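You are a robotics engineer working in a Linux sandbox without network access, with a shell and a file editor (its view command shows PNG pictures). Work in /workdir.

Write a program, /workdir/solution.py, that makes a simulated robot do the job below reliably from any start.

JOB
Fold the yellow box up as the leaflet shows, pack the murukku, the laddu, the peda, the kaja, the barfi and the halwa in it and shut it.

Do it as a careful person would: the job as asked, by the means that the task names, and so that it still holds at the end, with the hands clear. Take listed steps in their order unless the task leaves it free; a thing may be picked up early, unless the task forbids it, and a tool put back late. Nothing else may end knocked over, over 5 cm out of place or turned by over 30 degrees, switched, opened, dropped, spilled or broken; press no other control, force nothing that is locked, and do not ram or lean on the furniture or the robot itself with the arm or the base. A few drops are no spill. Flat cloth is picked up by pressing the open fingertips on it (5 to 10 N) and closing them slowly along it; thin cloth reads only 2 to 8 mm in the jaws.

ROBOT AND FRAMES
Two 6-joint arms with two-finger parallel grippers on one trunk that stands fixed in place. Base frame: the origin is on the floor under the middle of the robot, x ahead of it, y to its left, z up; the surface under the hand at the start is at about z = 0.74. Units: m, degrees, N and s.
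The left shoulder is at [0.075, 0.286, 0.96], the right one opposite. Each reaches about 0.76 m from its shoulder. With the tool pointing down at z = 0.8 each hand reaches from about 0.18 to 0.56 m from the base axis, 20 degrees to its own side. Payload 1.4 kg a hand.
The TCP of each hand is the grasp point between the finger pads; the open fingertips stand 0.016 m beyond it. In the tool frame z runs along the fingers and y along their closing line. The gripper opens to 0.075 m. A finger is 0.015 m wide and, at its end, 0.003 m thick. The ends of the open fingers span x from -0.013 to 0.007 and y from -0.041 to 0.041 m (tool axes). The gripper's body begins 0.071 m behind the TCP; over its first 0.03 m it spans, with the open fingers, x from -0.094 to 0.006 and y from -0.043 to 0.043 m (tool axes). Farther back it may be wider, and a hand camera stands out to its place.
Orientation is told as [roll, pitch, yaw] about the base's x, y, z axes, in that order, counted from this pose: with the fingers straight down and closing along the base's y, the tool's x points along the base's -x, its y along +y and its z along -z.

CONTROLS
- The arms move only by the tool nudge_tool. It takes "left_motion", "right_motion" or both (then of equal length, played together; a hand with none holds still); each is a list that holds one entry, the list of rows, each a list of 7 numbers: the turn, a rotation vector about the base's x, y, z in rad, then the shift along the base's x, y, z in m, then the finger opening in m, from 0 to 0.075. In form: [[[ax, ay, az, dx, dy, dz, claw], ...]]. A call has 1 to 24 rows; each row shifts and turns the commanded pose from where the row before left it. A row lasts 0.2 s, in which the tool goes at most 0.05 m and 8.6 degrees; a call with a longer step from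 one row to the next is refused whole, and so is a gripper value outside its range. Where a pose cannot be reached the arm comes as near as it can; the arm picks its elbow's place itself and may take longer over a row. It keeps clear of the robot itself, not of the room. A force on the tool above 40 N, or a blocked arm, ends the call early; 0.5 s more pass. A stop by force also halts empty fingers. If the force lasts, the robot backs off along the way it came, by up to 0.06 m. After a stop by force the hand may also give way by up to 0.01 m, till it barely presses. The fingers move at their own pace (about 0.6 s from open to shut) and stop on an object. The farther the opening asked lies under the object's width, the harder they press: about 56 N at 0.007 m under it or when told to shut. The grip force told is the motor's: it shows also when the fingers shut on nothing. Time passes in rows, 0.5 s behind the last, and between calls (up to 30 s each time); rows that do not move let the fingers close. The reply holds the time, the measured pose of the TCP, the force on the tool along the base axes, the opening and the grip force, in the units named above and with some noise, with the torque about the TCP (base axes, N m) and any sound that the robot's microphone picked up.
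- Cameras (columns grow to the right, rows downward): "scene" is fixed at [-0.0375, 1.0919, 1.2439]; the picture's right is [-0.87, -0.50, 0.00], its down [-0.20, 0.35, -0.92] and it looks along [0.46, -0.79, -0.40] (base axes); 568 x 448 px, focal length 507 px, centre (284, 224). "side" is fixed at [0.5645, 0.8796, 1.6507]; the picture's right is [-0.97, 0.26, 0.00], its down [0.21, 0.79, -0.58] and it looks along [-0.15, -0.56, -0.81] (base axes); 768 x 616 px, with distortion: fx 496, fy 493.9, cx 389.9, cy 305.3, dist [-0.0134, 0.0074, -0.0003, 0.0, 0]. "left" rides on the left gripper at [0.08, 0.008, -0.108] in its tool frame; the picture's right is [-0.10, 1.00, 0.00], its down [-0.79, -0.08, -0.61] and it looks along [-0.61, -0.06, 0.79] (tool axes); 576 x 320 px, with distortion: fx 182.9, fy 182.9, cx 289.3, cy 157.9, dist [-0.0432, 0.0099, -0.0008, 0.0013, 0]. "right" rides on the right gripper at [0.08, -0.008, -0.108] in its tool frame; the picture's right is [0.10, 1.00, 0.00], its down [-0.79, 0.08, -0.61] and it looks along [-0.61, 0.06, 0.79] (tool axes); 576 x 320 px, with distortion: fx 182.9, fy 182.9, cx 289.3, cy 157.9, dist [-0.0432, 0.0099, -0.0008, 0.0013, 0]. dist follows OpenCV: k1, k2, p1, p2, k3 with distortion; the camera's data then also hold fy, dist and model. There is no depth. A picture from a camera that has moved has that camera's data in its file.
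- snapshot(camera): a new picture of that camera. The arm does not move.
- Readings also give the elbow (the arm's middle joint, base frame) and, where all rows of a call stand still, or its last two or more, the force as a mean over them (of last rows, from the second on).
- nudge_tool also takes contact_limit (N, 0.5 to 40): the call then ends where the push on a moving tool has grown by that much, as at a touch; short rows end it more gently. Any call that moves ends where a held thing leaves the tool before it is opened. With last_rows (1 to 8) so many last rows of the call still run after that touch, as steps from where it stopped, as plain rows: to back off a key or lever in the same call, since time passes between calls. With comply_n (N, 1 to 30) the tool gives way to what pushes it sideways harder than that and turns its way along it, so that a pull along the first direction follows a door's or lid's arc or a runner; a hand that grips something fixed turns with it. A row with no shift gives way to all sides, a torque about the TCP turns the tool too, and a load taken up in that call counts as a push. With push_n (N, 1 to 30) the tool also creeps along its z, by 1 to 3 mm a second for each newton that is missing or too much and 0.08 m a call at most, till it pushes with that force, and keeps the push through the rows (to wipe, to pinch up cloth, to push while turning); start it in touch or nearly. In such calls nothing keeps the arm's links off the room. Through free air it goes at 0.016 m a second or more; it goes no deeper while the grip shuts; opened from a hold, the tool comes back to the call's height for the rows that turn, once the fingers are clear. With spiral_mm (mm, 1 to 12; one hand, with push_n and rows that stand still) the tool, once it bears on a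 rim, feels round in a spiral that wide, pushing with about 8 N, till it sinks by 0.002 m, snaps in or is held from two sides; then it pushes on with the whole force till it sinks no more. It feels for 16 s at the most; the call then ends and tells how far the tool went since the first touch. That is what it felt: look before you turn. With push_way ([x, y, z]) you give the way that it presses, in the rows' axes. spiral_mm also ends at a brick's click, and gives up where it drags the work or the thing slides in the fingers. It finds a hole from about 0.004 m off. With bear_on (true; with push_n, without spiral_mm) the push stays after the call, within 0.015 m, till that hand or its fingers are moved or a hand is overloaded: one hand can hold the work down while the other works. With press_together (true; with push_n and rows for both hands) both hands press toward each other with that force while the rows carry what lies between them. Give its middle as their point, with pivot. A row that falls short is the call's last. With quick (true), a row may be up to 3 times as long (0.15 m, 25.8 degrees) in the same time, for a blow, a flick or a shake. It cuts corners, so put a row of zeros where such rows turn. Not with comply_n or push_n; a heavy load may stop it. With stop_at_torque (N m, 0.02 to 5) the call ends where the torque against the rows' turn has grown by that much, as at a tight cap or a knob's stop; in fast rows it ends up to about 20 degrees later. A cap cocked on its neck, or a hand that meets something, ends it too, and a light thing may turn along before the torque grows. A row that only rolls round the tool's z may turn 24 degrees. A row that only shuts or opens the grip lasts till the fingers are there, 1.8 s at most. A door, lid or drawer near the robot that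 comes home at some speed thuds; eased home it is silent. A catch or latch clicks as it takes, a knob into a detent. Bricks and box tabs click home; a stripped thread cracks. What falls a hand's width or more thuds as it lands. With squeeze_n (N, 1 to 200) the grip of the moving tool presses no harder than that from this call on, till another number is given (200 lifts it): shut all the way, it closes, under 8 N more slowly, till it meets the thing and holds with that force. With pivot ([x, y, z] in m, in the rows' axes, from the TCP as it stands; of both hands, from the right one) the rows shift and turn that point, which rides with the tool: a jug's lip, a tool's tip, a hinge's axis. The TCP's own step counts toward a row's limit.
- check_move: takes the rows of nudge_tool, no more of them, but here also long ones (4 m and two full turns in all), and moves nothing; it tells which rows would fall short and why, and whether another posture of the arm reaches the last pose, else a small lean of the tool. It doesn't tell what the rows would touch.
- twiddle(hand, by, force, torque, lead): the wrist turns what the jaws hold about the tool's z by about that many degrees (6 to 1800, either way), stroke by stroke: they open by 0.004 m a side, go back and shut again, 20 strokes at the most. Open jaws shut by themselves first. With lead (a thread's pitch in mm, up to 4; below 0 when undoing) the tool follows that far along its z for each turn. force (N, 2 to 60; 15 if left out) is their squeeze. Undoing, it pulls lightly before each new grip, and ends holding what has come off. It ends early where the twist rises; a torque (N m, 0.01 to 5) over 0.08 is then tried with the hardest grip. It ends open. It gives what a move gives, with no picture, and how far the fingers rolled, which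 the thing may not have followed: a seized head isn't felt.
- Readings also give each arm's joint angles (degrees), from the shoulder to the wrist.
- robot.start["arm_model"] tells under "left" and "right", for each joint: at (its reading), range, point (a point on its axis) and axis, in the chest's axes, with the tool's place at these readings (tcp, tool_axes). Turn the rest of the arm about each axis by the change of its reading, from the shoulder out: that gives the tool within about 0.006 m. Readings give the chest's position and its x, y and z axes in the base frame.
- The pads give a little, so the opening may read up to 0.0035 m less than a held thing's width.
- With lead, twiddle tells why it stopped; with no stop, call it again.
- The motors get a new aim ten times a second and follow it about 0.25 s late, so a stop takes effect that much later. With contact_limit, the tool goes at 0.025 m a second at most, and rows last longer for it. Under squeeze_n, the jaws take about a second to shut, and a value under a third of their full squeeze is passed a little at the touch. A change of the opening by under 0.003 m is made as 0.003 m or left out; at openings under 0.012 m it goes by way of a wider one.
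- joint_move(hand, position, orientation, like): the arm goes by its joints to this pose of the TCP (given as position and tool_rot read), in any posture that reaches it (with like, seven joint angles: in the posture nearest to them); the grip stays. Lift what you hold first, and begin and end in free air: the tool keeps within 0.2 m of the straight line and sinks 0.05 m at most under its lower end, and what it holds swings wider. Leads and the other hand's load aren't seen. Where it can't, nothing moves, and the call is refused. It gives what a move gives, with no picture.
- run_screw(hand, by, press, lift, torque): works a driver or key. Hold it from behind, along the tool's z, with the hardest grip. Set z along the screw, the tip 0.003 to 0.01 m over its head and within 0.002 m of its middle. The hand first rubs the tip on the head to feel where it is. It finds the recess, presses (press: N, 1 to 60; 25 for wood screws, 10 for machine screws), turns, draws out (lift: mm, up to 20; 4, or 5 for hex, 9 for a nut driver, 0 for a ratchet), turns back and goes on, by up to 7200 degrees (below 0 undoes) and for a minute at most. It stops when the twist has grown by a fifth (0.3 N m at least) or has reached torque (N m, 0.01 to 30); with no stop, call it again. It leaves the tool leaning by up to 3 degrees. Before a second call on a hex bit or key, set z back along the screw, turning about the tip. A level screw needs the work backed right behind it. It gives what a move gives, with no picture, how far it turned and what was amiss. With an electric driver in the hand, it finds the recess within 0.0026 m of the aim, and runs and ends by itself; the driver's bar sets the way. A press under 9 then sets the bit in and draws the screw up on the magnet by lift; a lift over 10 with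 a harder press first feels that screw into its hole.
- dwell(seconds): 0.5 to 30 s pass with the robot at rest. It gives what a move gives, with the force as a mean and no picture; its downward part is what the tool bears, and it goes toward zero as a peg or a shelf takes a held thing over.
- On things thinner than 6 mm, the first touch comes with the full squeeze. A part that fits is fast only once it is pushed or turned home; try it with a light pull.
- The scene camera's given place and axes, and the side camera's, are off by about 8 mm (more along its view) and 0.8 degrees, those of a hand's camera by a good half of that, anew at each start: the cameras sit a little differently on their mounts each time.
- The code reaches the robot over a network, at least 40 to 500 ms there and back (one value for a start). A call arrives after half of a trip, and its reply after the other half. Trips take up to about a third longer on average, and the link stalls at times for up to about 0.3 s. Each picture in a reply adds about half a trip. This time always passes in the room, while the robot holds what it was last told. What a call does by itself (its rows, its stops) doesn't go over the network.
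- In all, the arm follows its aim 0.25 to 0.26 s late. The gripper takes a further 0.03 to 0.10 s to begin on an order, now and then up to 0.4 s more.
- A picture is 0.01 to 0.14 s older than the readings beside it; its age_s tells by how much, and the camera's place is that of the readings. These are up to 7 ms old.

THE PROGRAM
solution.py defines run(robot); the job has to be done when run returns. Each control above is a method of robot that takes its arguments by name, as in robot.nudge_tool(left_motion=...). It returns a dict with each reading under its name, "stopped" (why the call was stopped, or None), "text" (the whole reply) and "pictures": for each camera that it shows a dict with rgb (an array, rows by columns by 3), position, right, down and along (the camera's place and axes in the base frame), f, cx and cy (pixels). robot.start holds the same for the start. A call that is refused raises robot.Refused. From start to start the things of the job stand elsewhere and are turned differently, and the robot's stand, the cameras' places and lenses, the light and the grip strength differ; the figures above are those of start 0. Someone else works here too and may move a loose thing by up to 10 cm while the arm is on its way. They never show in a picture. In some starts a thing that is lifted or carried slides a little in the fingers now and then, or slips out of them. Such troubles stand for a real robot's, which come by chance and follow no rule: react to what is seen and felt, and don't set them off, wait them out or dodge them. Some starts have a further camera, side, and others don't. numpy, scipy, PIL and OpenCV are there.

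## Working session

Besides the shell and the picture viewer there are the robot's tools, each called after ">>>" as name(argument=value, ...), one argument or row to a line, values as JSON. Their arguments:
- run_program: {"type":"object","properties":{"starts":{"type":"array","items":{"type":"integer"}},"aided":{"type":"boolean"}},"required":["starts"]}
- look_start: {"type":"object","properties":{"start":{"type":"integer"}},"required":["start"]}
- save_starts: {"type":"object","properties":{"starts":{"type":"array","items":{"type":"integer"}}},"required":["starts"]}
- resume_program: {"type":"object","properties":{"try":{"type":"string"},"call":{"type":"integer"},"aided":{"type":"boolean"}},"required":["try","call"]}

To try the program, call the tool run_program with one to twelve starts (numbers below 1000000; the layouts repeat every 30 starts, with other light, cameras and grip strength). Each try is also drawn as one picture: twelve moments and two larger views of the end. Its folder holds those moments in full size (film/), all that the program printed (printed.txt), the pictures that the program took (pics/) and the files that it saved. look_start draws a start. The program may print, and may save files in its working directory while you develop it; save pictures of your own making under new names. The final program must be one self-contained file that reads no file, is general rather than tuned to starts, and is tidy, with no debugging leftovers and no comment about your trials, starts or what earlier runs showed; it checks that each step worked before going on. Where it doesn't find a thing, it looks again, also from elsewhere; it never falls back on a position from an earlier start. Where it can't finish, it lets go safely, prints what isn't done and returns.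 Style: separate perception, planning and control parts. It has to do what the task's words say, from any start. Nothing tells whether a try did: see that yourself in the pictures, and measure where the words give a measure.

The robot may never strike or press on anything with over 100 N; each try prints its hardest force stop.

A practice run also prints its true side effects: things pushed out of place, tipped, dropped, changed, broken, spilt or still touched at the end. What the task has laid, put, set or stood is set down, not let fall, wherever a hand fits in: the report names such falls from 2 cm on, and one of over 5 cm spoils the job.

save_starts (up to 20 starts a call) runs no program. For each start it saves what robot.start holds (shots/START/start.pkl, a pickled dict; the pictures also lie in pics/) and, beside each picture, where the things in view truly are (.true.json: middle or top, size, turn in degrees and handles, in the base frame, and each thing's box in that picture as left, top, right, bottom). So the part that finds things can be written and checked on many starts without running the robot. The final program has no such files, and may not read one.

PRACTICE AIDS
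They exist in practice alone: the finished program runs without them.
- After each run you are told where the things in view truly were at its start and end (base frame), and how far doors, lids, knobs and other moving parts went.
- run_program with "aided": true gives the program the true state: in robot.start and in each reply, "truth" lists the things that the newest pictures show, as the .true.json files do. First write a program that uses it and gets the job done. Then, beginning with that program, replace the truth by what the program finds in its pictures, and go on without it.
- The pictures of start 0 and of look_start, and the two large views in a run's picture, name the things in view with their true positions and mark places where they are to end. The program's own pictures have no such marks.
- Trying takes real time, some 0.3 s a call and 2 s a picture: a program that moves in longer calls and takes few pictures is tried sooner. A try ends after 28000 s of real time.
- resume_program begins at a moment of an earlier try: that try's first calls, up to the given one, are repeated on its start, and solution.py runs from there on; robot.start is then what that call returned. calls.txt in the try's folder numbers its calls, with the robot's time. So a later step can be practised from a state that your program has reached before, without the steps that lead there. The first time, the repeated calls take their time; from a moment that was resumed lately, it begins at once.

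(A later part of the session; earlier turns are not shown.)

```bash
cd /workdir && cat src/c_plan.py
```

```text
# ======================================================================== planning

class Failure(Exception):
    """A step did not work."""


class Block:
    """An obstacle: the space between two corners in some frame."""

    def __init__(self, pose, low, high):
        self.half = (np.array(high) - low) / 2
        self.into = inverse(pose @ shift(*(low + self.half)))

    def gaps(self, balls):
        beyond = np.abs(apply(self.into, balls[..., :3])) - self.half
        return norm(np.maximum(beyond, 0.0)) + np.minimum(beyond.max(-1), 0.0) - balls[..., 3]


def panel_blocks(box, without=()):
    return [Block(box.frame(name), [*outline.min(0), -CARD / 2], [*outline.max(0), CARD / 2])
            for name, outline in Box.OUTLINE.items()
            if name not in without and box.corners(name)[..., 2].max() > TABLE_Z + 0.01]


STAND = Block(np.eye(4), [-0.4, -0.6, 0.84], [0.16, 0.6, 0.89])
# Balls (x, y, z, radius) that cover one finger and the rest of a hand, from the point between the fingertips.
FINGER = np.array([(0, 2, -3, 3), (-4, 3, -14, 6), (-2, 5, -30, 6), (-18, 5, -30, 6), (-3, 8, -50, 8), (-22, 8, -50, 8),
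                   (-40, 6, -50, 7), (-6, 10, -72, 11), (-33, 10, -72, 11), (-60, 8, -72, 9), (-84, 4, -76, 6)]) / 1000
PALM = np.array([(x, y, -97, 14) for x in (-76, -44, -10) for y in (-29, 0, 29)]
                + [(-44, 0, z, 31) for z in (-125, -155, -185, -215)]
                + [(-82, 0, -118, 16), (10, 0, -132, 9), (35, 0, -132, 9), (60, 0, -132, 9), (88, 0, -134, 20)]) / 1000


def gripper_balls(opening):
    finger = FINGER + np.multiply.outer(opening, [[0.0, 0.5, 0.0, 0.0]])
    return np.concatenate([finger, finger * [1, -1, 1, 1], np.broadcast_to(PALM, finger.shape[:-2] + PALM.shape)], -2)


def arm_balls(arm, q, opening, mount=np.eye(4)):
    """Balls that cover a hand and its arm."""
    pose, _, points, links = arm.chain(q)
    gripper = gripper_balls(np.broadcast_to(opening, q.shape[:-1]))
    parts = np.linspace(0.0, 1.0, 6)[:, None]
    centres = [apply(pose, gripper[..., :3]), apply(links[..., 3, :, :], arm.points[4] + [[0, 0, 0.026], [-0.04, 0, 0.026]]),
               points[..., 3:4, :] * (1 - parts) + points[..., 2:3, :] * parts,
               points[..., 2:3, :] * (1 - parts) + points[..., 1:2, :] * parts]
    centres = apply(mount, np.concatenate(centres, -2))
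    radii = np.r_[FINGER[:, 3], FINGER[:, 3], PALM[:, 3], 0.037, 0.03, [0.04] * 6, [0.044] * 6]
    return np.concatenate([centres, np.broadcast_to(radii[:, None], centres.shape[:-1] + (1,))], -1)


def ball_gaps(balls, others):
    """Distance from each ball to the nearest of the others."""
    others = others.reshape(-1, 4)
    nearest = (cdist(balls.reshape(-1, 4)[:, :3], others[:, :3]) - others[:, 3]).min(1)
    return nearest.reshape(balls.shape[:-1]) - balls[..., 3]


class Postures:
    """A batch of postures of one arm, both as it truly stands and as the robot takes it to be commanded."""

    def __init__(self, arm, q, opening=0.0, force=np.zeros(3)):
        command = q + arm.give(q, force)
        self.true = arm_balls(arm, q + arm.errors[:6], opening, arm.mount(arm.errors))
        self.told = arm_balls(arm, command, opening)
        self.room = np.minimum(np.minimum(arm.room(q), arm.room(command)), np.minimum(q[..., 2] - 24.0, q[..., 1] + 60.0))

    def slack(self, blocks):
        """Free space in m round each posture. A degree to a joint's limit counts as a millimetre."""
        hand = self.told[..., :-12, :]
        own = norm(hand[..., None, :3] - self.told[..., None, -5:, :3]) - hand[..., 3:] - 0.036
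        gaps = [(self.room[..., None] - 3.0) / 1000, own.min(-1), STAND.gaps(hand) - 0.012,
                STAND.gaps(self.true[..., :-12, :]), np.where(self.true[..., 3] > 0.0065, self.true[..., 2] - self.true[..., 3] - TABLE_Z, 1.0)]
        return functools.reduce(np.minimum, [gap.min(-1) for gap in gaps + [block.gaps(self.true) for block in blocks]])

    def slack_to(self, other):
        return np.minimum(ball_gaps(self.true, other.true), ball_gaps(self.told, other.told) - 0.005).min(-1)

    def __getitem__(self, which):
        part = copy.copy(self)
        part.true, part.told, part.room = self.true[which], self.told[which], self.room[which]
        return part


def leaning(ahead=0.0, left=0.0, yaw=0.0):
    """Tool axes with the fingers pointing down, and ahead and to the left by these angles."""
    return turn(X, left) @ turn(-Y, ahead) @ turn(Z, yaw) @ DOWN


def tilted(pose, angle):
    """The box's pose when it is tilted back over the foot of its front wall."""
    return pose @ shift(-0.088) @ turn(-Y, angle) @ shift(0.088)


def merit(slack, enough=0.015):
    return np.where(slack > 0.0, np.sqrt(np.clip(slack / enough, 0.0, 1.0)), -np.inf)


def bulge(axes, way, height=0.0):
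    """How far the shut fingers stand out that way from the point between their tips, at some height above it."""
    corners = np.array([(x, y * (0.004 + 0.2 * height), -height) for x in (-0.006 - 0.6 * height, 0.006) for y in (-1, 1)])
    return ((np.asarray(way)[..., None, :] @ axes[..., :3, :3]) * corners).sum(-1).max(-1)[..., None]


class Options:
    """Ways in which a hand could do one thing: paths of poses, rated by the free space round them."""

    def __init__(self, hand, paths, costs, blocks, opening=0.0, force=np.zeros(3), keep=150):
        count = paths.shape[1]
        some = np.arange(count) if count < 20 else np.linspace(0, count - 1, 9).round().astype(int)
        q = hand.arm.solve(paths[:, some])
        reached = np.flatnonzero(hand.arm.room(q).min(1) > 3.0)
        postures = Postures(hand.arm, q[reached], np.broadcast_to(opening, count)[some], np.broadcast_to(force, (count, 3))[some])
        scores = merit(postures.slack(blocks).min(1)) - costs[reached]
        order = np.argsort(-scores)[:min(keep, np.isfinite(scores).sum())]
        self.hand, self.numbers, self.scores, self.postures = hand, reached[order], scores[order], postures[order]
        self.paths = paths[self.numbers]
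        if os.environ.get('OPT'): print(hand.name, 'paths', len(paths), np.isfinite(costs).sum(), 'reached', len(reached), np.isfinite(costs[reached]).sum(), 'free', len(order), (postures.slack(blocks)[postures.slack(blocks).min(1).argmax()] * 1000).round() if len(reached) else q[hand.arm.room(q).min(1).argmax()][[0, -1]], file=sys.stdout)  # DEV


def best_one(choices, task):
    """The path that rates best among these options, under its hand."""
    best = max(choices, key=lambda options: options.scores.max(initial=-np.inf))
    if not len(best.scores):
        raise Failure("no hand has room to " + task)
    note(task, best.hand.name[0], best.numbers[0], round(best.scores[0], 2))  # DEV
    return {best.hand: best.paths[0]}


def best_pair(choices, task):
    """Of pairs of options for the two hands, the two paths that go best together, each under its hand."""
    best, top = None, -np.inf
    for first, second in choices:
        for k, score in enumerate(first.scores[:25] if len(second.scores) else ()):
            if score + second.scores[0] + 1.0 <= top:
                break
            totals = score + second.scores + merit(second.postures.slack_to(first.postures[k]).min(1), 0.025)
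            if totals.max() > top:
                best, top = ((first, k), (second, totals.argmax())), totals.max()
    if best is None:
        raise Failure("the hands have no room to " + task)
    note(task, *[f'{o.hand.name[0]}{o.numbers[k]}:{o.scores[k]:.2f}' for o, k in best], f'gap {best[0][0].postures[best[0][1]].slack_to(best[1][0].postures[best[1][1]]).min() * 1000:.0f}')  # DEV
    return {options.hand: options.paths[k] for options, k in best}


def press_poses(pose, spots):
    """Poses of shut fingers that stand on these spots of the flat card, and how awkward each is."""
    ahead, left, yaw = grid((0, 15, 30, 42), (-40, -27, -14, 0, 14, 27, 40), (-100, -65, -30, 0, 30, 65, 100))
    axes = (pose @ leaning(ahead, left, yaw))[:, None]
    points = apply(pose, np.c_[spots, np.full(len(spots), CARD)])
    poses = placed(axes, points + bulge(axes, -Z) * Z).reshape(-1, 4, 4)
    return poses, 0.8 * (1.0 + poses[:, 2, 2]) + np.repeat(np.abs(yaw), len(spots)) / 2000


def pinch_poses(spots, ways):
    """In a panel's frame, poses of jaws round it: their tips at one of the spots and pointing one of the ways."""
    spot, way, flip = grid(range(len(spots)), ways, (0, 180))
    r, t = np.array(spots)[spot.astype(int)].T
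    return shift(r, t) @ turn(Z, way) @ turn(Y, 90.0) @ turn(Z, 90.0 + flip)


def route(arm, start, goal, opening, blocks, other, margin):
    """Joint angles of a free way from start to goal, or None."""
    def raised(q, heights):
        return arm.solve(shift(z=heights) @ arm.pose(q))

    def slack(q):
        postures = Postures(arm, q, opening)
        return np.minimum(postures.slack(blocks), postures.slack_to(other))

    if Postures(arm, goal, opening).slack_to(other) < margin:
        return None
    heights = grid((0.0, 0.04, 0.09, 0.15), (0.0, 0.04, 0.09, 0.15))
    corners = np.stack([raised(start, heights[0]), raised(goal, heights[1])], 1)
    detours = np.tile(corners, (8, 1, 1)) + np.random.default_rng(0).normal(0.0, 15.0, (8 * len(corners), 1, 6))
    parts = np.linspace(0.0, 1.0, 10)[:, None]
    for vias in (corners, detours):
        ways = np.concatenate([np.broadcast_to(start, vias[:, :1].shape), vias, np.broadcast_to(goal, vias[:, :1].shape)], 1)
        q = (ways[:, :-1, None] * (1 - parts) + ways[:, 1:, None] * parts).reshape(len(ways), -1, 6)
        ends = [slack(end) - 0.003 + 0.0007 * norm(q - end) for end in (start, goal)]
        spare = (slack(q) - np.minimum(0.012, np.minimum(*ends))).min(1)
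        score = np.where(spare > margin / 3 - 0.006, 10000 * np.minimum(spare, 0.002) - norm(np.diff(ways, axis=1)).sum(1), -np.inf)
        if np.isfinite(score.max()):
            return ways[score.argmax(), 1:]
    return None


def plan_moves(hands, goals, blocks):
    """Stages of free ways that take hands to their goals: together, one after the other, or with one making way first."""
    def swept(hand, way):
        corners = np.vstack([hand.aim, way])
        return Postures(hand.arm, np.linspace(corners[:-1], corners[1:], 6).reshape(-1, 6), WIDE)

    moves = list(goals.items())
    orders = [moves, moves[::-1]]
    orders += [[(hand, hand.parked())] + order for order in orders for hand in hands if hand is not order[0][0] and not hand.holding()]
    for margin, order in itertools.product((0.015, 0.0), orders):
        at, stages = {hand: hand.aim for hand in hands}, []
        for hand, pose in order:
            other = hands[hand is hands[0]]
            way = route(hand.arm, at[hand], hand.arm.solve(pose), max(hand.grip, hand.opening), blocks,
                        Postures(other.arm, at[other], other.opening), margin)
            if way is None:
                break
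            at[hand] = way[-1]
            stages.append((hand, way))
        else:
            together = len(stages) == 2 and swept(*stages[0]).slack_to(swept(*stages[1])).min() > 0.015
            return [dict(stages)] if together else [dict([stage]) for stage in stages]
    raise Failure("no free way for the hands")


note = lambda *a: None  # DEV
```

```bash
cd /workdir && cat src/c_steps.py
```

```text
# A push on a flap: the poses, the way of the push, the force that goes with it besides, and the openings.
Stroke = collections.namedtuple("Stroke", "poses ways forces grips")

FRONT = ("front wall", "wall top", "inner wall")
HOLD, PIN = 15.0, 18.0      # N with which one hand holds the floor down, and against a hard push
# Keys of the front wall's way over the ears; see front_stroke.
OVER = [(90, 78, 13, 0, 0, 2, 0.06), (90, 90, 30, 0, 0, 2, 0.046), (90, 90, 57, 0, 0, 2, 0.033)]
BITE = np.r_[0.064, 0.064, 0.026, np.zeros(7), 0.026, 0.026]                # the openings along the path of a bite
# The tuck flap's way in: the angles of lid and flap, mm from the flap's hinge, the share of the lean, N ahead and N down.
TUCK = np.array([(48, 49, 25, 1.0, 0.0, 0.0), (58, 54, 25, 1.0, 0.0, 0.0), (67, 64, 25, 1.0, 0.0, 1.0), (68, 90, 25, 1.0, 2.5, 1.0),
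                 (69, 116, 25, 1.0, 4.5, 1.0), (73, 116, 25, 1.0, 4.0, 4.0), (77, 112, 23, 0.95, 3.0, 5.0),
                 (81, 104, 12, 0.35, 1.5, 5.5), (87, 45, 2, 0.0, 0.0, 6.0), (90, 0, 5, -0.1, 0.0, 7.0)])
SLOTS = np.array([(u, v) for u in (-0.028, 0.042) for v in (-0.054, 0.0, 0.054)])   # places for sweets in the box


def sprung(angle):
    """The angle to which a hinge springs back from a fold."""
    return 0.6 * (angle - 12.0)


def side_stroke(box, name, axes, first, last):
    """Shut fingers press against a side's free edge and take it from one angle to another."""
    angles = np.arange(first, last + 0.5)
    flap, depth = box.frame(name, angles), min(0.0515 * np.sin(np.radians(first)), 0.015)
    points = apply(flap, [0.0515, side_of(name) * 0.03, -CARD / 2]) - depth * np.where(angles[:, None] < 90, Z, flap[:, :3, 0])
    inward = np.interp(angles, (10, 25, 50, 80, 100), (11.0, 9.0, 4.0, 2.0, 0.5) if depth > 0.003 else [12.0] * 5)
    ways = flap[:, :3, 2] * np.minimum(1.0, (angles - first) / (12 + 0.6 * first))[:, None]
    poses = placed(axes, points + 0.004 * box.frame(name, 0.0)[:3, 0] + bulge(axes, -Z) * Z)
    return Stroke(poses, ways, -inward[:, None] * flap[:, :3, 0], 0.0 * angles)


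def ear_stroke(box, name, axes, last):
    """Shut fingers sweep an ear round, low down at first."""
    angles = np.r_[np.arange(box.angles[name] - 16.0, last - 2.0, 4.0), last]
    flap = box.frame(name, angles)
    ways, heights = flap[:, :3, 2], np.interp(angles, (5, 100), (0.009, 0.026)) * np.sign(flap[0, 2, 1])
    points = (flap @ shift(np.interp(angles, (40, 90), (0.053, 0.044)), heights, -CARD / 2))[:, :3, 3]
    poses = placed(axes, points - np.maximum(bulge(axes, ways), bulge(axes, ways, 0.022)) * ways * [1, 1, 0])
    return Stroke(poses, ways, 0.0 * ways, 0.0 * angles)


def front_stroke(box, axes, keys, depth):
    """The far finger takes the inner wall's free edge along.

    Each key holds the angles of the front wall, the wall top and the inner wall, the force along the card,
    the shares of the push that go across the card and straight down, and the opening.
    """
    totals = np.array(keys)[:, :3].sum(1)
    angles = np.arange(totals[0], totals[-1] + 0.5)
    *folds, inward, normal, down, grips = (np.interp(angles, totals, column) for column in zip(*keys))
    flap = box.folded(dict(zip(FRONT, folds))).frame("inner wall")
    across = (inverse(box.pose) @ axes)[..., 1, 3:]
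    points = (apply(flap, [0.05, 0.0, -CARD / 2]) + 0.003 * (np.abs(across) > 0.036) * flap[:, :3, 0] + across * box.pose[:3, 1]
              - depth * np.where(angles[:, None] < 90, Z, flap[:, :3, 0])
              - (grips / 2 + np.interp(angles, (170, 190), (0.004, 0.0)))[:, None] * box.pose[:3, 0])
    return Stroke(placed(axes, points + bulge(axes, -Z) * Z), normal[:, None] * flap[:, :3, 2] - down[:, None] * Z,
                  -inward[:, None] * flap[:, :3, 0], grips)


def front_keys(box):
    """The keys of the front wall's whole way from where it stands."""
    wall, top, inner = (box.angles[name] for name in FRONT)
    if top > 25.0:
        keys = [(wall, top, inner, 0, 0, 0, 0.062), (max(wall, 88), top + 12, inner + 6, 0, 1.5, 0, 0.06)]
    else:
        keys = [(wall, top, inner, 7, 0, 0, 0), (wall + 20, top + 7, inner + 7, 4, 1, 0, 0)]
    later = [(85, 8, 7, 1, 1, 0, 0), (91, 14, 13, 1, 1.5, 0, 0), (91, 50, 13, 1, 2, 0, 0.04)] * (top <= 25.0) + OVER
    return keys + [key for key in later if sum(key[:3]) > sum(keys[1][:3]) + 5.0]


def lid_course(box, totals):
    """How the back wall and the lid share these angles when they are first lifted."""
    lid = np.interp(totals, (30.0, 101.0, 140.0), (7.0, 10.0, 49.0))
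    return box.folded({"back wall": totals - lid, "lid": lid})


def lid_stroke(box, axes, side, totals):
    """Shut fingers that reach under a wing take the lid through these angles."""
    lid = lid_course(box, totals).frame("lid")
    poses = placed(axes, apply(lid, [0.085, 0.135 * side, -0.008]) + 0.033 * axes[..., :3, 2])
    return Stroke(poses, lid[:, :3, 2], np.zeros((len(totals), 3)), 0.0 * totals)


def bites(box, name, spots, slants, last):
    """Paths on which wide jaws take a flap of the lid askew, shut on it, twist it and let it go, and their costs."""
    first, rest = box.angles[name], sprung(last)
    paths, costs, pinches = [], [], pinch_poses([(0.016, t) for t in spots], 180.0 + slants)
    for skew in (25.0, 35.0, 45.0, 55.0):
        angles = np.r_[[first + skew] * 3, np.linspace(first + skew, last, 5), (last + rest) / 2, [rest] * 3]
        depth = 0.043 * (np.cos(np.radians(skew)) - 1.0)
        aside = (0.043 * np.sin(np.radians(skew)) + (0.016 + depth) * np.tan(np.radians(skew))) / 2
        offsets = shift(np.r_[[depth] * 3, np.zeros(9)], 0.0, np.r_[[-aside] * 3, np.zeros(9)])
        paths.append(box.frame(name, angles) @ offsets @ pinches[:, None] @ shift(z=np.r_[-0.05, np.zeros(10), -0.045]))
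        costs.append((skew / 70.0) ** 2 + 0.5 * (1.0 + pinches[:, 0, 2]))
    return np.concatenate(paths), np.concatenate(costs)


def wing_stroke(box, side, first, last):
    """Shut fingers press a wing in and go down with the lid, their lean changing from the first to the last.

    Gives the stroke and the box as it goes.
    """
    wing, inward = ("left" if side > 0 else "right") + " wing", -side * box.pose[:3, 1]
    totals = np.linspace(box.angles["back wall"] + box.angles["lid"], 160.0, 16)[[0, 0, 0, *range(16)]]
    shares = [(totals[0], box.angles["lid"])] + [key for key in ((95.0, 33.0), (131.0, 41.0), (181.0, 90.0)) if key[0] > totals[0] + 10.0]
    lid = np.interp(totals, *zip(*shares))
    course = box.folded({"back wall": totals - lid, "lid": lid, "left wing": 100.0, "right wing": 100.0})
    drive = (-np.outer(np.interp(totals, (57.0, 95.0, 131.0), (0.0, 1.2, 1.4)), Z)
             - np.outer(np.interp(totals, (57.0, 85.0, 131.0), (0.0, 0.35, 0.1)), box.pose[:3, 0]))
    share = np.r_[0.0, 0.0, 0.5, np.ones(16)]
    axes = box.pose @ leaning(first + (last - first) * np.interp(totals, (57.0, 130.0), (0.0, 1.0)),
                              -side * np.interp(totals, (50.0, 85.0, 130.0), (8.0, 17.0, 22.0)))
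    flap = course.frame(wing, box.angles[wing] * (1.0 - share) + 100.0 * share)
    points = (apply(flap, [0.043, -side * 0.105, -CARD / 2]) - np.r_[0.022, [0.004] * 18][:, None] * inward
              - 0.019 * np.where(share[:, None] > 0.0, flap[:, :3, 0], course.frame("lid")[:, :3, 2]))
    return Stroke(placed(axes, points), share[:, None] * inward, drive, 0.0 * share), course


def tuck_stroke(box, ahead, left, yaw, across):
    """The near finger pushes the tuck flap in; then the hand turns upright, so that the far one pushes the lid down."""
    lid, tuck, reach, lean, push, press = TUCK.T
    flap = box.folded({"back wall": 90.0, "lid": lid, "tuck flap": tuck}).frame("tuck flap")
    axes = box.pose @ leaning(ahead * lean, left, yaw)
    points = (flap @ shift(reach / 1000, across, -CARD / 2))[..., :3, 3] - 0.018 * np.sign(yaw)[..., None] * axes[..., :3, 1]
    return Stroke(placed(axes, points), None, np.outer(push, box.pose[:3, 0]) - np.outer(press, Z), np.full(len(lid), 0.036))


def sweet_blocks(sweets, without=()):
    return [Block(pose, np.multiply(SWEETS[name], [-0.45, -0.45, 0.0]), np.multiply(SWEETS[name], [0.45, 0.45, 1.0]))
            for name, pose in sweets.items() if name not in without]


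def free_spots(packed):
    """The places in the box that the packed sweets leave free, moved aside where one of them lies in the way."""
    taken = np.reshape([pose[:2, 3] for pose in packed.values()], (-1, 2))
    spots = np.delete(SLOTS, linear_sum_assignment(cdist(taken, SLOTS))[1], 0)
    for _ in range(30):
        apart = spots[:, None] - np.r_[spots, taken]
        spots = spots + 0.4 * (unit(apart) * np.maximum(0.052 - norm(apart), 0.0)[..., None]).sum(1)
        spots = np.clip(spots, (-0.04, -0.06), (0.046, 0.06))
    return np.c_[spots, np.full(len(spots), CARD)]


def transfers(hand, name, pose, spots, blocks):
    """Options to take a sweet to one of the spots, with the number of the spot for each."""
    length, width, height = SWEETS[name]
    radial, *onward = (bearing(*(point[:2] - hand.arm.points[0, :2])) for point in [pose[:3, 3], *spots])
    own = bearing(*pose[:2, 0])
    heading, ahead, left = grid(radial + np.arange(-60, 61, 20) if name in ROUND else own + np.arange(0, 360, 90),
                                (0, 12, 22, 30, 37, 44, 51), (-30, -20, -10, 0, 10, 20, 30))
    axes = turn(Z, heading) @ leaning(ahead, left)
    depths = np.minimum((height / 2 - 0.003 - bulge(axes, -Z) - (width / 2 + 0.004) * np.abs(axes[:, 2, 1:2])) / -axes[:, 2, 2:3], 0.01)
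    grasps = placed(axes, apply(pose, [0.0, 0.0, height / 2]) + depths * axes[:, :3, 2])
    costs = ahead / 150 + np.abs(left) / 15 + 1.5 * (name == "kaja") * (np.abs(wrap(heading - own, 180.0)) > 45.0)
    takes = Options(hand, shift(z=np.array([0.08, 0.03, 0.0])) @ grasps[:, None], costs, blocks, min(length + 0.026, WIDE), keep=24)
    take, spot, spin = (column.astype(int) for column in grid(range(24), range(len(spots)), range(-60, 61, 20)))
    take, spot, spin = (column[take < len(takes.scores)] for column in (take, spot, spin))
    moves = shift(*spots[spot].T) @ turn(Z, np.array(onward)[spot] - radial + spin) @ shift(*-pose[:3, 3])
    puts = Options(hand, moves[:, None] @ takes.paths[take], np.abs(spin) / 400 - takes.scores[take], blocks, length + 0.01, keep=len(take))
    puts.paths = np.concatenate([takes.paths[take[puts.numbers]], puts.paths], 1)
    return puts, spot[puts.numbers]


def correction(name, planned, found):
    """The small move from a sweet's planned pose to where a close look has found it."""
    if found is not None:
        spin = 0.0 if name in ROUND else wrap(turn_between(planned, found[1])[2], 90.0 if name == "barfi" else 180.0)
        if norm((found[1] - planned)[:3, 3]) < 0.012 and abs(spin) < 25.0:
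            return placed(turn(Z, spin / 2) @ planned, found[1][:3, 3]) @ inverse(planned)
    raise Failure(f"the {name} is not where it was")


def first_plan(poses, planning):
    """The first of these poses of the box for which a plan is found, and that plan."""
    for pose in poses:
        with contextlib.suppress(Failure):
            return pose, planning(pose)
    raise Failure("the hands have no room, wherever the box lies")


class Planner:
    """Chooses the hands and their paths for each step. A plan holds the working hand first, then the helping one."""

    def __init__(self, hands):
        self.hands = hands
        self.pairs = [hands, hands[::-1]]
        self.fixed, self.tray, self.tray_edge = [], [], None

    def furnish(self, tray=None, leaflet=None):
        """Take note of where the tray and the leaflet are."""
        if tray is not None:
            self.tray = [Block(tray, TRAY * [-0.5, -0.5, 0.0], TRAY * [0.5, 0.5, 1.0]), Block(tray, [-0.115, -0.07, 0.0], [0.115, 0.075, 0.04])]
            self.tray_edge = apply(tray, TRAY * [[-0.5, 0.5, 0.0], [0.5, 0.5, 0.0]])[:, 1].max()
        if leaflet is not None:
            self.fixed = [Block(np.eye(4), [leaflet[0] - 0.01, leaflet[1] - 0.005, 0.7], [1.0, 1.2, 1.02])]

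    def blocks(self, box=None, without=()):
        return self.fixed + self.tray + (panel_blocks(box, without) if box else [])

    def places(self, box, x, reluctance):
        """Poses for the box about this far ahead and just clear of the tray, best first. Its own pose is among them."""
        def gaps(poses):
            shape = Box(poses, box.angles if box.angles["left side"] > 60.0 else {})
            balls = np.pad(shape.edges(slice(None, None, 3))[0], ((0, 0), (0, 0), (0, 1)))
            beside = np.where(balls[..., 2] < TABLE_Z + 0.045, balls[..., 1] - self.tray_edge, 1.0)
            return np.min([beside] + [block.gaps(balls) for block in self.fixed], (0, 2))

        ys, rated = np.arange(0.0, 0.4, 0.004), []
        for ahead, yaw in itertools.product((0.0, -0.015, 0.015, -0.03, 0.03), (0.0, -10.0, 10.0)):
            poses = shift(x + ahead, ys, TABLE_Z) @ turn(Z, yaw)
            rated += list(poses[gaps(poses) > 0.022][:13:6])
        rated += [box.pose] * bool(gaps(box.pose[None])[0] > 0.0)
        return sorted(rated, key=lambda pose: abs(pose[0, 3] - x) / 0.015 + abs(pose[1, 3]) / 0.03 + abs(bearing(*pose[:2, 0])) / 7.0
                      - reluctance * (pose is box.pose))[:24]

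    def views(self, box, targets, wish):
        """Poses from which the cameras see their targets. The wish gives the left hand's lean, yaw and distance."""
        ahead, left, yaw, distance = grid(*(value + step * np.arange(-2, 3) for value, step in zip(wish, (10, 10, 20))),
                                          wish[3] * np.array([1.0, 1.2, 1.4]))
        costs = ((ahead - wish[0]) ** 2 + (left - wish[1]) ** 2 + (yaw - wish[2]) ** 2 / 4) / 600 + 2.0 * distance / wish[3]
        options = []
        for hand, target in zip(self.hands, targets):
            sight = hand.arm.eye[:3, 3] + np.outer(distance, unit([-0.36, 0.0, 1.0]))
            poses = shift(*target) @ leaning(ahead, hand.side * left, hand.side * yaw) @ shift(*-sight.T)
            options.append(Options(hand, np.stack([poses, shift(z=-0.03) @ poses], 1), costs, self.blocks(box)))
        return {hand: path[0] for hand, path in best_pair([options, options[::-1]], "look").items()}

    def slide(self, box, target):
        """Both hands stand on the flat card and slide it."""
        options = []
        for hand in self.hands:
            spots = [(u, 0.05) for u in (-0.06, -0.02, 0.02, 0.06)]
            if box.angles[hand.name + " side"] < 3.0:
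                spots = [(-0.12, 0.075), (-0.04, 0.12), (0.02, 0.12)]
            poses, costs = press_poses(box.pose, np.array(spots) * [1, hand.side])
            costs += 3.0 * np.abs(apply(inverse(box.pose), poses[:, :3, 3])[:, 0] - 0.02)
            free = Options(hand, poses[:, None], costs, self.blocks(box), keep=500)
            paths = np.concatenate([free.paths, target @ inverse(box.pose) @ free.paths], 1)
            options.append(Options(hand, paths, 1.0 - free.scores, self.blocks()))
        return best_pair([options, options[::-1]], "slide the box")

    def carry(self, box, target):
        """Both hands come in from the sides, take the box between them and go out again at the target."""
        options, move = [], target @ inverse(box.pose)
        ahead, left, yaw = grid((0, 12, 24, 34, 42), (8, 16, 24), (-60, -30, 0, 30, 60))
        for hand in self.hands:
            inward = -hand.side * box.pose[:3, 1]
            axes = box.pose @ leaning(ahead, -hand.side * left, yaw)
            touch = placed(axes, apply(box.pose, [0.0, hand.side * 0.098, 0.036]) - bulge(axes, inward) * inward)
            aside = shift(*(-0.022 * inward)) @ touch
            options.append(Options(hand, np.stack([aside, touch, move @ touch, move @ aside], 1), 1.0 + axes[:, 2, 2], self.blocks()))
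        return best_pair([options], "move the box")

    def with_hold(self, box, stroke, costs, force, touched, spots, task):
        """One hand makes one of the stroke's paths while the other holds the floor down on one of the spots."""
        holds, awkward = press_poses(box.pose, spots)
        return best_pair([(Options(worker, stroke.poses, costs, self.blocks(box, touched), stroke.grips, force),
                           Options(helper, holds[:, None], awkward, self.blocks(box), force=-HOLD * Z)) for worker, helper in self.pairs], task)

    def raise_side(self, box, name):
        side, ahead = side_of(name), np.arange(0.0, 31.0, 5.0)
        stroke = side_stroke(box, name, (box.pose @ leaning(ahead, -2.0 * side))[:, None], 0.0, 140.0)
        stroke.poses[:, 0, :3, 3] += 0.008 * side * box.pose[:3, 1]
        force = 6.0 * stroke.ways + stroke.forces * np.linspace(1.0, 0.0, len(stroke.ways))[:, None] ** 2
        return self.with_hold(box, stroke, ahead / 60, force, (name,), [(u, -side * 0.025) for u in (-0.06, -0.03, 0.0)], "raise the " + name)

    def fold_ear(self, box, name, last):
        """The finger has to lean outward: a push near the ear's top would tip the side in and jam the ear."""
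        side = side_of(name)
        ahead, left, yaw = grid((0, 12, 24, 34), (6, 12, 18, 24, 30), range(-150, 151, 25))
        axes = (box.pose @ leaning(ahead, -side * left, yaw))[:, None]
        ways = box.frame(name, np.arange(2.0, 40.0, 4.0))[:, :3, 2] * [1, 1, 0]
        overhangs = (bulge(axes, ways, 0.04) - bulge(axes, ways))[..., 0].max(1) > -0.001
        costs = np.where(overhangs & (box.angles[name] < 40.0), np.inf, 3.0 * (1.0 + axes[:, 0, 2, 2]))
        stroke = ear_stroke(box, name, axes, last)
        spots = [(u, -side * v) for u in (-0.06, -0.02, 0.02, 0.06) for v in (0.02, 0.05)]
        return self.with_hold(box, stroke, costs, 2.0 * stroke.ways, (name, Box.PARENT[name]), spots, "fold the " + name)

    def tip_over(self, box):
        """One hand takes the box by a front ear and tips it over the front wall's hinge."""
        hinge, options = box.frame("front wall", 0.0), []
        moves = hinge @ turn(Y, np.linspace(0.0, 50.0, 11)) @ inverse(hinge)
        pinches = np.concatenate([box.frame(hand.name + " front ear") @ pinch_poses(
            [(r, -hand.side * 0.017) for r in (0.03, 0.044)], hand.side * 90 + np.arange(-45, 46, 15)) for hand in self.hands])
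        for hand in self.hands:
            free = Options(hand, pinches[:, None] @ shift(z=np.array([0.0, -0.06])), np.zeros(len(pinches)), self.blocks(box), 0.034)
            costs = 0.5 * (3.0 + free.paths[:, 0, 2, 2]) - free.scores
            options.append(Options(hand, moves @ free.paths[:, :1], costs, self.blocks(), force=-6.0 * Z))
        return best_one(options, "tip the box")

    def roll_front(self, box):
        left, yaw, across = grid((-8, -4, 0, 4, 8), (-90, 90), (-0.054, -0.024, 0.0, 0.024, 0.054))
        axes = (box.pose @ shift(y=across) @ leaning(2.0, left, yaw))[:, None]
        stroke = front_stroke(box, axes, [(0, 0, 0, 0, 0, 0, 0), (91, 14, 13, 1, 2, 0, 0)] + OVER, 0.0)
        stroke.poses[:, 0, :3, 3] -= 0.012 * box.pose[:3, 0]
        stroke.poses[:, 200:, 2, 3] += 0.012
        spots = [(u, v) for u in (-0.02, 0.02) for v in (-0.065, -0.045, -0.025, 0.025, 0.045, 0.065)]
        return self.with_hold(box, stroke, np.abs(left) / 12 + np.abs(across), 3.5 * stroke.ways + stroke.forces,
                              FRONT + ("left front ear", "right front ear"), spots, "roll the front wall")

    def lift_lid(self, box, target):
        """One hand draws the box to the target by its front wall and tilts it; the other reaches under a wing."""
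        moved, choices = box.at(target), []
        ahead, left, yaw = grid((0, 8, 16, 24, 32), (45, 55, 65, 75), (-20, 0, 20))
        totals = np.r_[23.0, np.linspace(23.0, 130.0, 9)]
        held = lid_course(box.at(np.array([box.pose, target, tilted(target, 17.0)])), np.array([7.0, 130.0, 7.0]))
        pinches = box.frame("front wall", 90.0) @ shift(z=0.0034) @ pinch_poses(
            [(0.027, t) for t in np.linspace(-0.072, 0.072, 9)], 180.0 + np.arange(-50, 51, 10))
        for worker, helper in self.pairs:
            axes = target @ leaning(0.0, -worker.side * left) @ turn(-Y, ahead) @ turn(Z, yaw)
            stroke = lid_stroke(moved, axes[:, None], worker.side, totals)
            stroke.poses[:, 0] = stroke.poses[:, 0] @ shift(z=-0.06)
            blocks = self.blocks(lid_course(moved, np.maximum(totals, 31.0)), (worker.name + " wing", "lid"))
            choices.append((Options(worker, stroke.poses, (ahead + 75 - left) / 70, blocks, 0.0, 2.0 * stroke.ways),
                            Options(helper, held.pose @ inverse(box.pose) @ pinches[:, None], 0.5 * (1.0 + pinches[:, 2, 2]),
                                    self.blocks(held, FRONT + ("left front ear", "right front ear")), 0.04)))
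        return best_pair(choices, "lift the lid")

    def crease_wings(self, box):
        """Both wings are bitten at once, so that neither hand turns the box."""
        options = []
        for hand in self.hands:
            name = hand.name + " wing"
            paths, costs = bites(box, name, -hand.side * np.array([0.08, 0.1, 0.12]), -hand.side * np.arange(-40, 51, 10), 108.0)
            options.append(Options(hand, paths, costs, self.blocks(box, (name, "lid")), BITE))
        return best_pair([options], "crease the wings")

    def crease_tuck(self, box):
        """One hand bites the tuck flap while the other holds the front wall."""
        paths, costs = bites(box, "tuck flap", (-0.04, 0.0, 0.04), np.arange(-60, 61, 15), 122.0)
        pinches = box.frame("front wall", 90.0) @ shift(z=0.0034) @ pinch_poses(
            [(0.027, t) for t in np.linspace(-0.072, 0.072, 9)], 180.0 + np.arange(-50, 51, 10))
        return best_pair([(Options(worker, paths, costs, self.blocks(box, ("tuck flap", "lid")), BITE),
                           Options(helper, pinches[:, None] @ shift(z=np.array([-0.05, 0.0])), 0.5 * (1.0 + pinches[:, 2, 2]),
                                   self.blocks(box, FRONT + ("left front ear", "right front ear")), 0.04))
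                          for worker, helper in self.pairs], "crease the tuck flap")

    def pack(self, box, loose, packed):
        """Share the free spots out among the loose sweets and give the plan for the first of them."""
        waiting, sweets = [name for name in SWEETS if name in loose], loose | {name: box.pose @ pose for name, pose in packed.items()}
        spots = apply(box.pose, free_spots(packed))
        scores, plans = np.full((len(waiting), len(spots)), -100.0), {}
        for (k, name), hand in itertools.product(enumerate(waiting), self.hands):
            options, numbers = transfers(hand, name, sweets[name], spots, self.fixed + panel_blocks(box) + sweet_blocks(sweets, waiting[:k + 1]))
            for spot, best in zip(*np.unique(numbers, return_index=True)):
                if options.scores[best] > scores[k, spot]:
                    scores[k, spot], plans[k, spot] = options.scores[best], {hand: options.paths[best]}
        spot = linear_sum_assignment(scores, maximize=True)[1][0]
        note('pack', waiting[0], spot, scores[linear_sum_assignment(scores, maximize=True)])  # DEV
        if (0, spot) not in plans:
            raise Failure("no hand has room to pack the " + waiting[0])
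        return plans[0, spot]

    def lower_lid(self, box):
        first, last = grid((12, 20, 28, 36), (4, 12, 20))
        options = []
        for hand in self.hands:
            stroke, course = wing_stroke(box, hand.side, first[:, None], last[:, None])
            blocks = self.blocks(course, (hand.name + " wing", hand.name + " side", "lid"))
            options.append(Options(hand, stroke.poses, 1.0 + stroke.poses[:, :, 2, 2].mean(1), blocks, 0.0, stroke.forces + 6.0 * stroke.ways))
        return best_pair([options], "lower the lid")

    def tuck_in(self, box):
        """One hand stands behind the box as a stop while the other tucks the flap in."""
        ahead, left, yaw, across = (column[:, None] for column in grid((25, 32), (-12, 0, 12), (-90, 90), (-0.04, 0.0, 0.04)))
        stroke = tuck_stroke(box, ahead, left, yaw, across)
        costs = (np.abs(left) / 60 + 3.0 * np.abs(across) + (32 - ahead) / 70)[:, 0]
        back = box.pose[:3, 0]
        axes = box.pose @ leaning(*grid((0, 8, 16), (-25, -12, 0, 12, 25), (-60, -30, 0, 30, 60)))
        stops = placed(axes, apply(box.pose, [0.089, 0.0, 0.03]) + np.maximum(bulge(axes, -back), bulge(axes, -back, 0.024)) * back)
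        stops = np.stack([shift(*(0.012 * back)) @ stops, stops], 1)
        return best_pair([(Options(worker, stroke.poses, costs, self.blocks(), stroke.grips, stroke.forces),
                           Options(helper, stops, 1.0 + axes[:, 2, 2], self.blocks())) for worker, helper in self.pairs], "tuck the flap in")
```

```bash
cd /workdir && cat src/e_job.py
```

```text
# ======================================================================== the job

# Wishes for the left hand's view (the right one mirrors it): lean ahead, lean to the left, yaw and distance.
CALIBRATION = [(5, -10, -40, 0.3), (0, 0, -85, 0.24), (25, -25, -30, 0.26), (30, 0, 20, 0.3),
               (5, -25, 60, 0.25), (0, 0, 10, 0.34), (0, 15, -20, 0.22), (15, -5, -55, 0.21)]
OUTLOOKS = [(10, -12, -45, 0.28), (0, -5, -20, 0.33), (10, -25, -75, 0.3)]
# The poses that the box should have before it's worked on differ in how far ahead it lies.
NEAREST, NEAR, MIDDLE, FAR = 0.34, 0.365, 0.42, 0.445


def spread(spans):
    """A doubt: all the ways in which some hinges may stand, each within its span of angles."""
    return dict(zip(spans, grid(*(np.arange(*span) for span in spans.values()))))


def about(box, names, span, step):
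    return spread({name: (box.angles[name] - span, box.angles[name] + span + 1.0, step) for name in names})


class Job:
    """Takes the steps in their order, looks after each and repeats what did not work."""

    def __init__(self, rig):
        self.rig, self.planner = rig, Planner(rig.hands)
        self.box = self.tray = None
        self.doubts = []                    # how hinges may have changed since the last look
        self.loose, self.packed = {}, {}    # poses of sweets, in the base frame and in the box's
        self.wary = True

    def steps(self):
        """For each step: its name, what does it, and the least angles that show it done."""
        steps = [("raise the " + name, functools.partial(self.raise_side, name), {name: 81.0}) for name in ("right side", "left side")]
        for end, least in (("front", 70.0), ("back", 83.0)):
            for name in (f"right {end} ear", f"left {end} ear"):
                steps.append(("fold the " + name, functools.partial(self.fold_ear, name), {name: least}))
        return steps + [
            ("roll the front wall over", self.close_front, {"front wall": 84.0, "inner wall": 85.0}),
            ("raise the back wall", self.lift_lid, {"back wall": 28.0, "lid": 9.0}),
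            ("fold the wings", self.crease_wings, {"left wing": 42.0, "right wing": 42.0}),
            ("fold the tuck flap", self.crease_tuck, {"tuck flap": 50.0}),
            ("pack the sweets", self.pack, None),
            ("shut the lid", self.shut, {"back wall": 84.0, "lid": 86.0, "tuck flap": 84.0})]

    def reached(self, goal, slack=0.0):
        return all(self.box.angles[name] > least - slack for name, least in goal.items())

    def achieve(self, act, goal):
        if goal is None:
            return act()
        for slack in (0.0, 0.0, 1.0, 3.0, 4.0, 5.0, 5.0):
            if self.reached(goal, slack):
                return
            self.attempt(act)
            self.look()
        if not self.reached(goal, 5.0):
            raise Failure("it did not work, though tried again and again")

    def attempt(self, act):
        try:
            act()
        except Failure as failure:
            print("Trying again:", failure)
            self.rig.retreat()
            return False
        return True

    # ---- looking

    def take_views(self, targets, wish):
        for hand in self.rig.hands:
            hand.grip = 0.0
        self.rig.bring(self.planner.views(self.box, targets, wish), self.planner.blocks(self.box))
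        return self.rig.views()

    def survey(self):
        """Find the blank, the tray and the leaflet, and calibrate the arms."""
        views, self.box = self.rig.views(self.rig.robot.start), Box(shift(0.4, 0.1, TABLE_Z))
        for yaw in (10.0, -15.0, 30.0):
            for hand in self.rig.hands:
                hand.grip = 0.0
            self.rig.bring({hand: shift(0.32, 0.08 + 0.16 * hand.side, 0.96) @ leaning(5.0, 0.0, yaw) for hand in self.rig.hands}, [])
            views += self.rig.views()
            self.box = find_blank(views, self.box)[0]
            self.planner.furnish(leaflet=find_leaflet(views, self.box))
            views = []
            for wish in CALIBRATION:
                with contextlib.suppress(Failure):
                    views += self.take_views(apply(self.box.pose, [(0.0, 0.08, 0.0), (0.0, -0.1, 0.0)]), wish)
            (self.box, share), self.tray = find_blank(views, self.box), find_tray(views)
            note('survey', len(views), round(share, 2), np.round(find_leaflet(views, self.box), 2).tolist())  # DEV
            if len(views) >= 10 and share > 0.85 and self.tray is not None:
                return self.planner.furnish(self.tray, find_leaflet(views, self.box))
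            views = []
        raise Failure("the blank and the tray were not found")

    def look(self):
        """Find the box anew, with the angles of the hinges that are in doubt."""
        points = self.box.edges(Box.moved_by([name for doubt in self.doubts for name in doubt] or ["floor"]))[0]
        target = (self.box.pose[:3, 3] + points.mean(0)) / 2
        for *wish, distance in OUTLOOKS:
            with contextlib.suppress(Failure):
                views = self.take_views([target, target], (*wish, distance))
                found = find_box(views, self.box, self.doubts)
                found = self.judge(views, found)  # DEV
                if found:
                    tray = find_tray(views)
                    self.box, self.doubts, self.tray = found, [], self.tray if tray is None else tray
                    return self.planner.furnish(self.tray)
        raise Failure("the box was not found")

    def look_for_sweets(self):
        """Find every sweet that isn't known to be in the box, and check on those that are."""
        found = {}
        middle = (self.box.pose + self.tray)[:3, 3] / 2
        for targets, wish in (([self.box.pose[:3, 3], self.tray[:3, 3]], (0, 0, 0, 0.27)),
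                              ([self.box.pose[:3, 3], self.tray[:3, 3]], (10, 0, -30, 0.33)),
                              ([self.box.pose[:3, 3], middle], (0, -10, -60, 0.3)), ([middle, self.tray[:3, 3]], (10, 0, 20, 0.33))):
            with contextlib.suppress(Failure):
                for view in self.take_views(targets, wish):
                    for name, fit in find_sweets(view, self.tray, self.sweets()).items():
                        found[name] = min(fit, found.get(name, fit), key=lambda fit: fit[0])
            self.judge_sweets(found)  # DEV
            if all(name in found or name in self.packed for name in SWEETS):
                break
        self.loose = {}
        for name, (_, pose) in found.items():
            self.packed[name] = inverse(self.box.pose) @ pose
            if (np.abs(self.packed[name][:2, 3]) > (0.086, 0.096)).any():
                self.loose[name] = pose
                del self.packed[name]

    def sweets(self):
        return self.loose | {name: self.box.pose @ pose for name, pose in self.packed.items()}

    def check_box(self, views):
        """Make sure that the box has not been moved, unless it has just been looked for because of that."""
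        self.wary = not (self.wary and box_has_moved(views, self.box))
        self.judge_glance(views)  # DEV
        if not self.wary:
            raise Failure("the box is not where it was")

    # ---- getting ready

    def approach(self, goals, grips=(0.0, 0.0)):
        for hand, grip in zip(goals, grips):
            hand.grip = grip
        self.rig.bring({hand: hand.parked() for hand in self.rig.hands} | goals, self.planner.blocks(self.box))
        self.check_box([self.rig.view(hand) for hand in goals])

    def hover(self, plan, height=0.06):
        self.approach({hand: shift(z=height) @ path[0] for hand, path in plan.items()})

    def move_box(self, target):
        """Carry the box by its sides once the ears brace them; until then, slide it."""
        if min(self.box.angles[name] for name in Box.PANELS if "ear" in name) > 50.0:
            plan = self.planner.carry(self.box, target)
            self.hover(plan, 0.04)
            self.doubts = [spread({name + " side": (76, 104, 3)}) for name in HANDS]
            carry(self.rig, self.box, target, plan)
        else:
            plan = self.planner.slide(self.box, target)
            self.hover(plan)
            slide(self.rig, self.box, target, plan)
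        self.box = self.box.at(target)

    def station(self, x, planning, *details, reluctance=1.8):
        """Have the box lie about this far ahead, at a pose for which the step can be planned, and give that plan."""
        for moves in range(1, 5):
            pose, plan = first_plan(self.planner.places(self.box, x, reluctance * moves), lambda pose: planning(self.box.at(pose), *details))
            if pose is self.box.pose:
                return plan
            self.move_box(pose)
            self.look()
        raise Failure("the box does not come to lie where the hands have room")

    # ---- the steps

    def raise_side(self, name):
        plan = self.station(NEAR, self.planner.raise_side, name)
        self.hover(plan, 0.06 + 0.04 * (self.box.angles[name] > 30.0))
        ears = [name.replace("side", end) for end in ("front ear", "back ear")]
        box, self.box = self.box, self.box.folded({name: 87.0})
        self.doubts = [spread({name: (0, 110, 3)})] + [spread({ear: (-44, 20, 4)}) for ear in ears]
        raise_side(self.rig, box, name, plan)

    def fold_ear(self, name):
        x, last = (MIDDLE, 145.0) if "front" in name else (NEAR, 162.0)
        last += 6.0 * (self.box.angles[name] > 60.0)
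        plan = self.station(x, self.planner.fold_ear, name, last)
        self.hover(plan)
        box, self.box = self.box, self.box.folded({name: sprung(last)})
        self.doubts = [spread({Box.PARENT[name]: (66, 112, 3)}), spread({name: (-44, 130, 3)})]
        fold_ear(self.rig, box, name, last, plan)

    def close_front(self):
        if self.box.angles["front wall"] < 12.0:
            plan = self.station(FAR, self.planner.tip_over)
            self.approach({hand: path[0] @ shift(z=-0.06) for hand, path in plan.items()}, [0.034])
            self.box = self.box.folded({"front wall": 21.0})
            self.doubts = [spread({"front wall": (0, 50, 2)})] + [spread({name + " side": (70, 104, 3)}) for name in HANDS]
            tip_over(self.rig, plan)
            self.look()
        if not self.reached({"front wall": 12.0}):
            raise Failure("the front wall still lies flat")
        if not self.reached({"left side": 85.0, "right side": 85.0}):
            self.move_box(self.box.pose)
            self.look()
        plan = self.station(FAR, self.planner.roll_front)
        self.hover(plan)
        self.doubts = [spread({"front wall": (0, 92, 5), "wall top": (0, 80, 18), "inner wall": (0, 60, 25)})]
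        if roll_front(self.rig, self.box, plan):
            self.box = self.box.folded(dict.fromkeys(FRONT, 90.0))
            self.doubts = [spread({name + " back ear": (60, 110, 3)}) for name in HANDS]

    def lift_lid(self):
        for name in ("right back ear", "left back ear"):
            if not self.reached({name: 80.0}):
                self.fold_ear(name)
                self.look()
        target, plan = first_plan(self.planner.places(self.box, NEAR, 0.0), functools.partial(self.planner.lift_lid, self.box))
        _, helper = plan
        self.approach({helper: plan[helper][0] @ shift(z=-0.06)}, [0.04])
        box, self.box = self.box.at(target), self.box.at(target).folded({"back wall": 40.0, "lid": 17.0})
        self.doubts = [spread({"back wall": (0, 70, 3), "lid": (0, 40, 5)})]
        lift_lid(self.rig, box, plan, self.planner.blocks(box.at(tilted(target, 17.0))))

    def crease_wings(self):
        plan = self.station(NEAREST, self.planner.crease_wings)
        self.approach({hand: path[0] for hand, path in plan.items()}, [BITE[0], BITE[0]])
        self.box = self.box.folded({"left wing": 56.0, "right wing": 56.0})
        self.doubts = [about(self.box, ("back wall", "lid"), 9, 3)] + [spread({name + " wing": (0, 100, 5)}) for name in HANDS]
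        bite(self.rig, plan)

    def crease_tuck(self):
        plan = self.station(NEAREST, self.planner.crease_tuck, reluctance=3.0)
        self.approach({hand: path[0] for hand, path in plan.items()}, [BITE[0], 0.04])
        self.box = self.box.folded({"tuck flap": 65.0})
        self.doubts = [about(self.box, ("back wall", "lid"), 9, 3), spread({"tuck flap": (0, 110, 5)})]
        crease_tuck(self.rig, plan)

    def pack(self):
        self.look_for_sweets()
        for _ in range(3 * len(SWEETS)):
            if self.loose and not (self.attempt(self.pack_next) and self.loose):
                self.look()
                self.look_for_sweets()
        if len(self.packed) < len(SWEETS):
            raise Failure("not in the box: " + ", ".join(name for name in SWEETS if name not in self.packed))

    def pack_next(self):
        rig, name = self.rig, next(name for name in SWEETS if name in self.loose)
        (hand, path), = self.station(NEAREST, self.planner.pack, self.loose, self.packed, reluctance=4.0).items()
        hand.grip = min(SWEETS[name][0] + 0.026, WIDE)
        rig.bring({rig.other(hand): rig.other(hand).parked(), hand: path[0]}, self.planner.blocks(self.box))
        found = find_sweets(rig.view(hand), self.tray, self.sweets())
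        self.judge_sweets({n: found[n] for n in found if n == name})  # DEV
        take = correction(name, self.loose[name], found.get(name)) @ path[:3]
        pick(rig, hand, take)
        try:
            rig.bring({hand: path[3]}, self.planner.blocks(self.box) + [Block(self.box.pose, [-0.1, -0.11, 0.0], [0.1, 0.11, 0.056])], GENTLE)
            self.check_box([rig.view(hand)])
        except Failure:
            if hand.holding():
                rig.bring({hand: take[0]}, self.planner.blocks(self.box), GENTLE)
                put(rig, hand, take)
            raise
        if not hand.holding():
            raise Failure(f"the {name} is not in the fingers")
        put(rig, hand, path[3:])
        self.packed[name] = inverse(self.box.pose) @ path[5] @ inverse(path[2]) @ self.loose.pop(name)

    def shut(self):
        lowered = {"back wall": 80.0, "lid": 55.0}
        wings = [spread({name + " wing": (50, 92, 5)}) for name in HANDS]
        if not self.reached(lowered):
            plan = self.station(NEAREST, self.planner.lower_lid, reluctance=3.0)
            self.hover(plan, 0.04)
            box, self.box = self.box, self.box.folded({"back wall": 89.0, "lid": 68.0, "left wing": 89.0, "right wing": 89.0})
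            self.doubts = [spread({"back wall": (30, 92, 4), "lid": (12, 90, 5)})] + wings
            lower_lid(self.rig, box, plan)
            self.look()
        if self.reached(lowered):
            plan = self.station(NEAREST, self.planner.tuck_in, reluctance=4.0)
            (worker, path), (helper, stops) = plan.items()
            self.approach({worker: path[0], helper: shift(z=0.06) @ stops[0]}, [0.036, 0.0])
            self.box = self.box.folded({"lid": 90.0, "tuck flap": 90.0})
            self.doubts = [spread({"back wall": (89, 70, -3), "lid": (91, 40, -3)}), spread({"tuck flap": (90, 45, -10)})]
            tuck_in(self.rig, self.box, plan)


def run(robot):
    job = Job(Rig(robot))
    steps = [("find the things", job.survey, None)] + job.steps()
    for number, (_, act, goal) in enumerate(steps):
        try:
            job.achieve(act, goal)
        except (Failure, robot.Refused) as failure:
            print(f"Not done: {', '.join(task for task, _, _ in steps[number:])} ({failure}).")
            job.rig.retreat()
            break
    else:
        print("The box is folded, packed and shut.")
    with contextlib.suppress(Failure):
        job.rig.bring({hand: hand.parked() for hand in job.rig.hands}, job.planner.blocks(job.box))
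```

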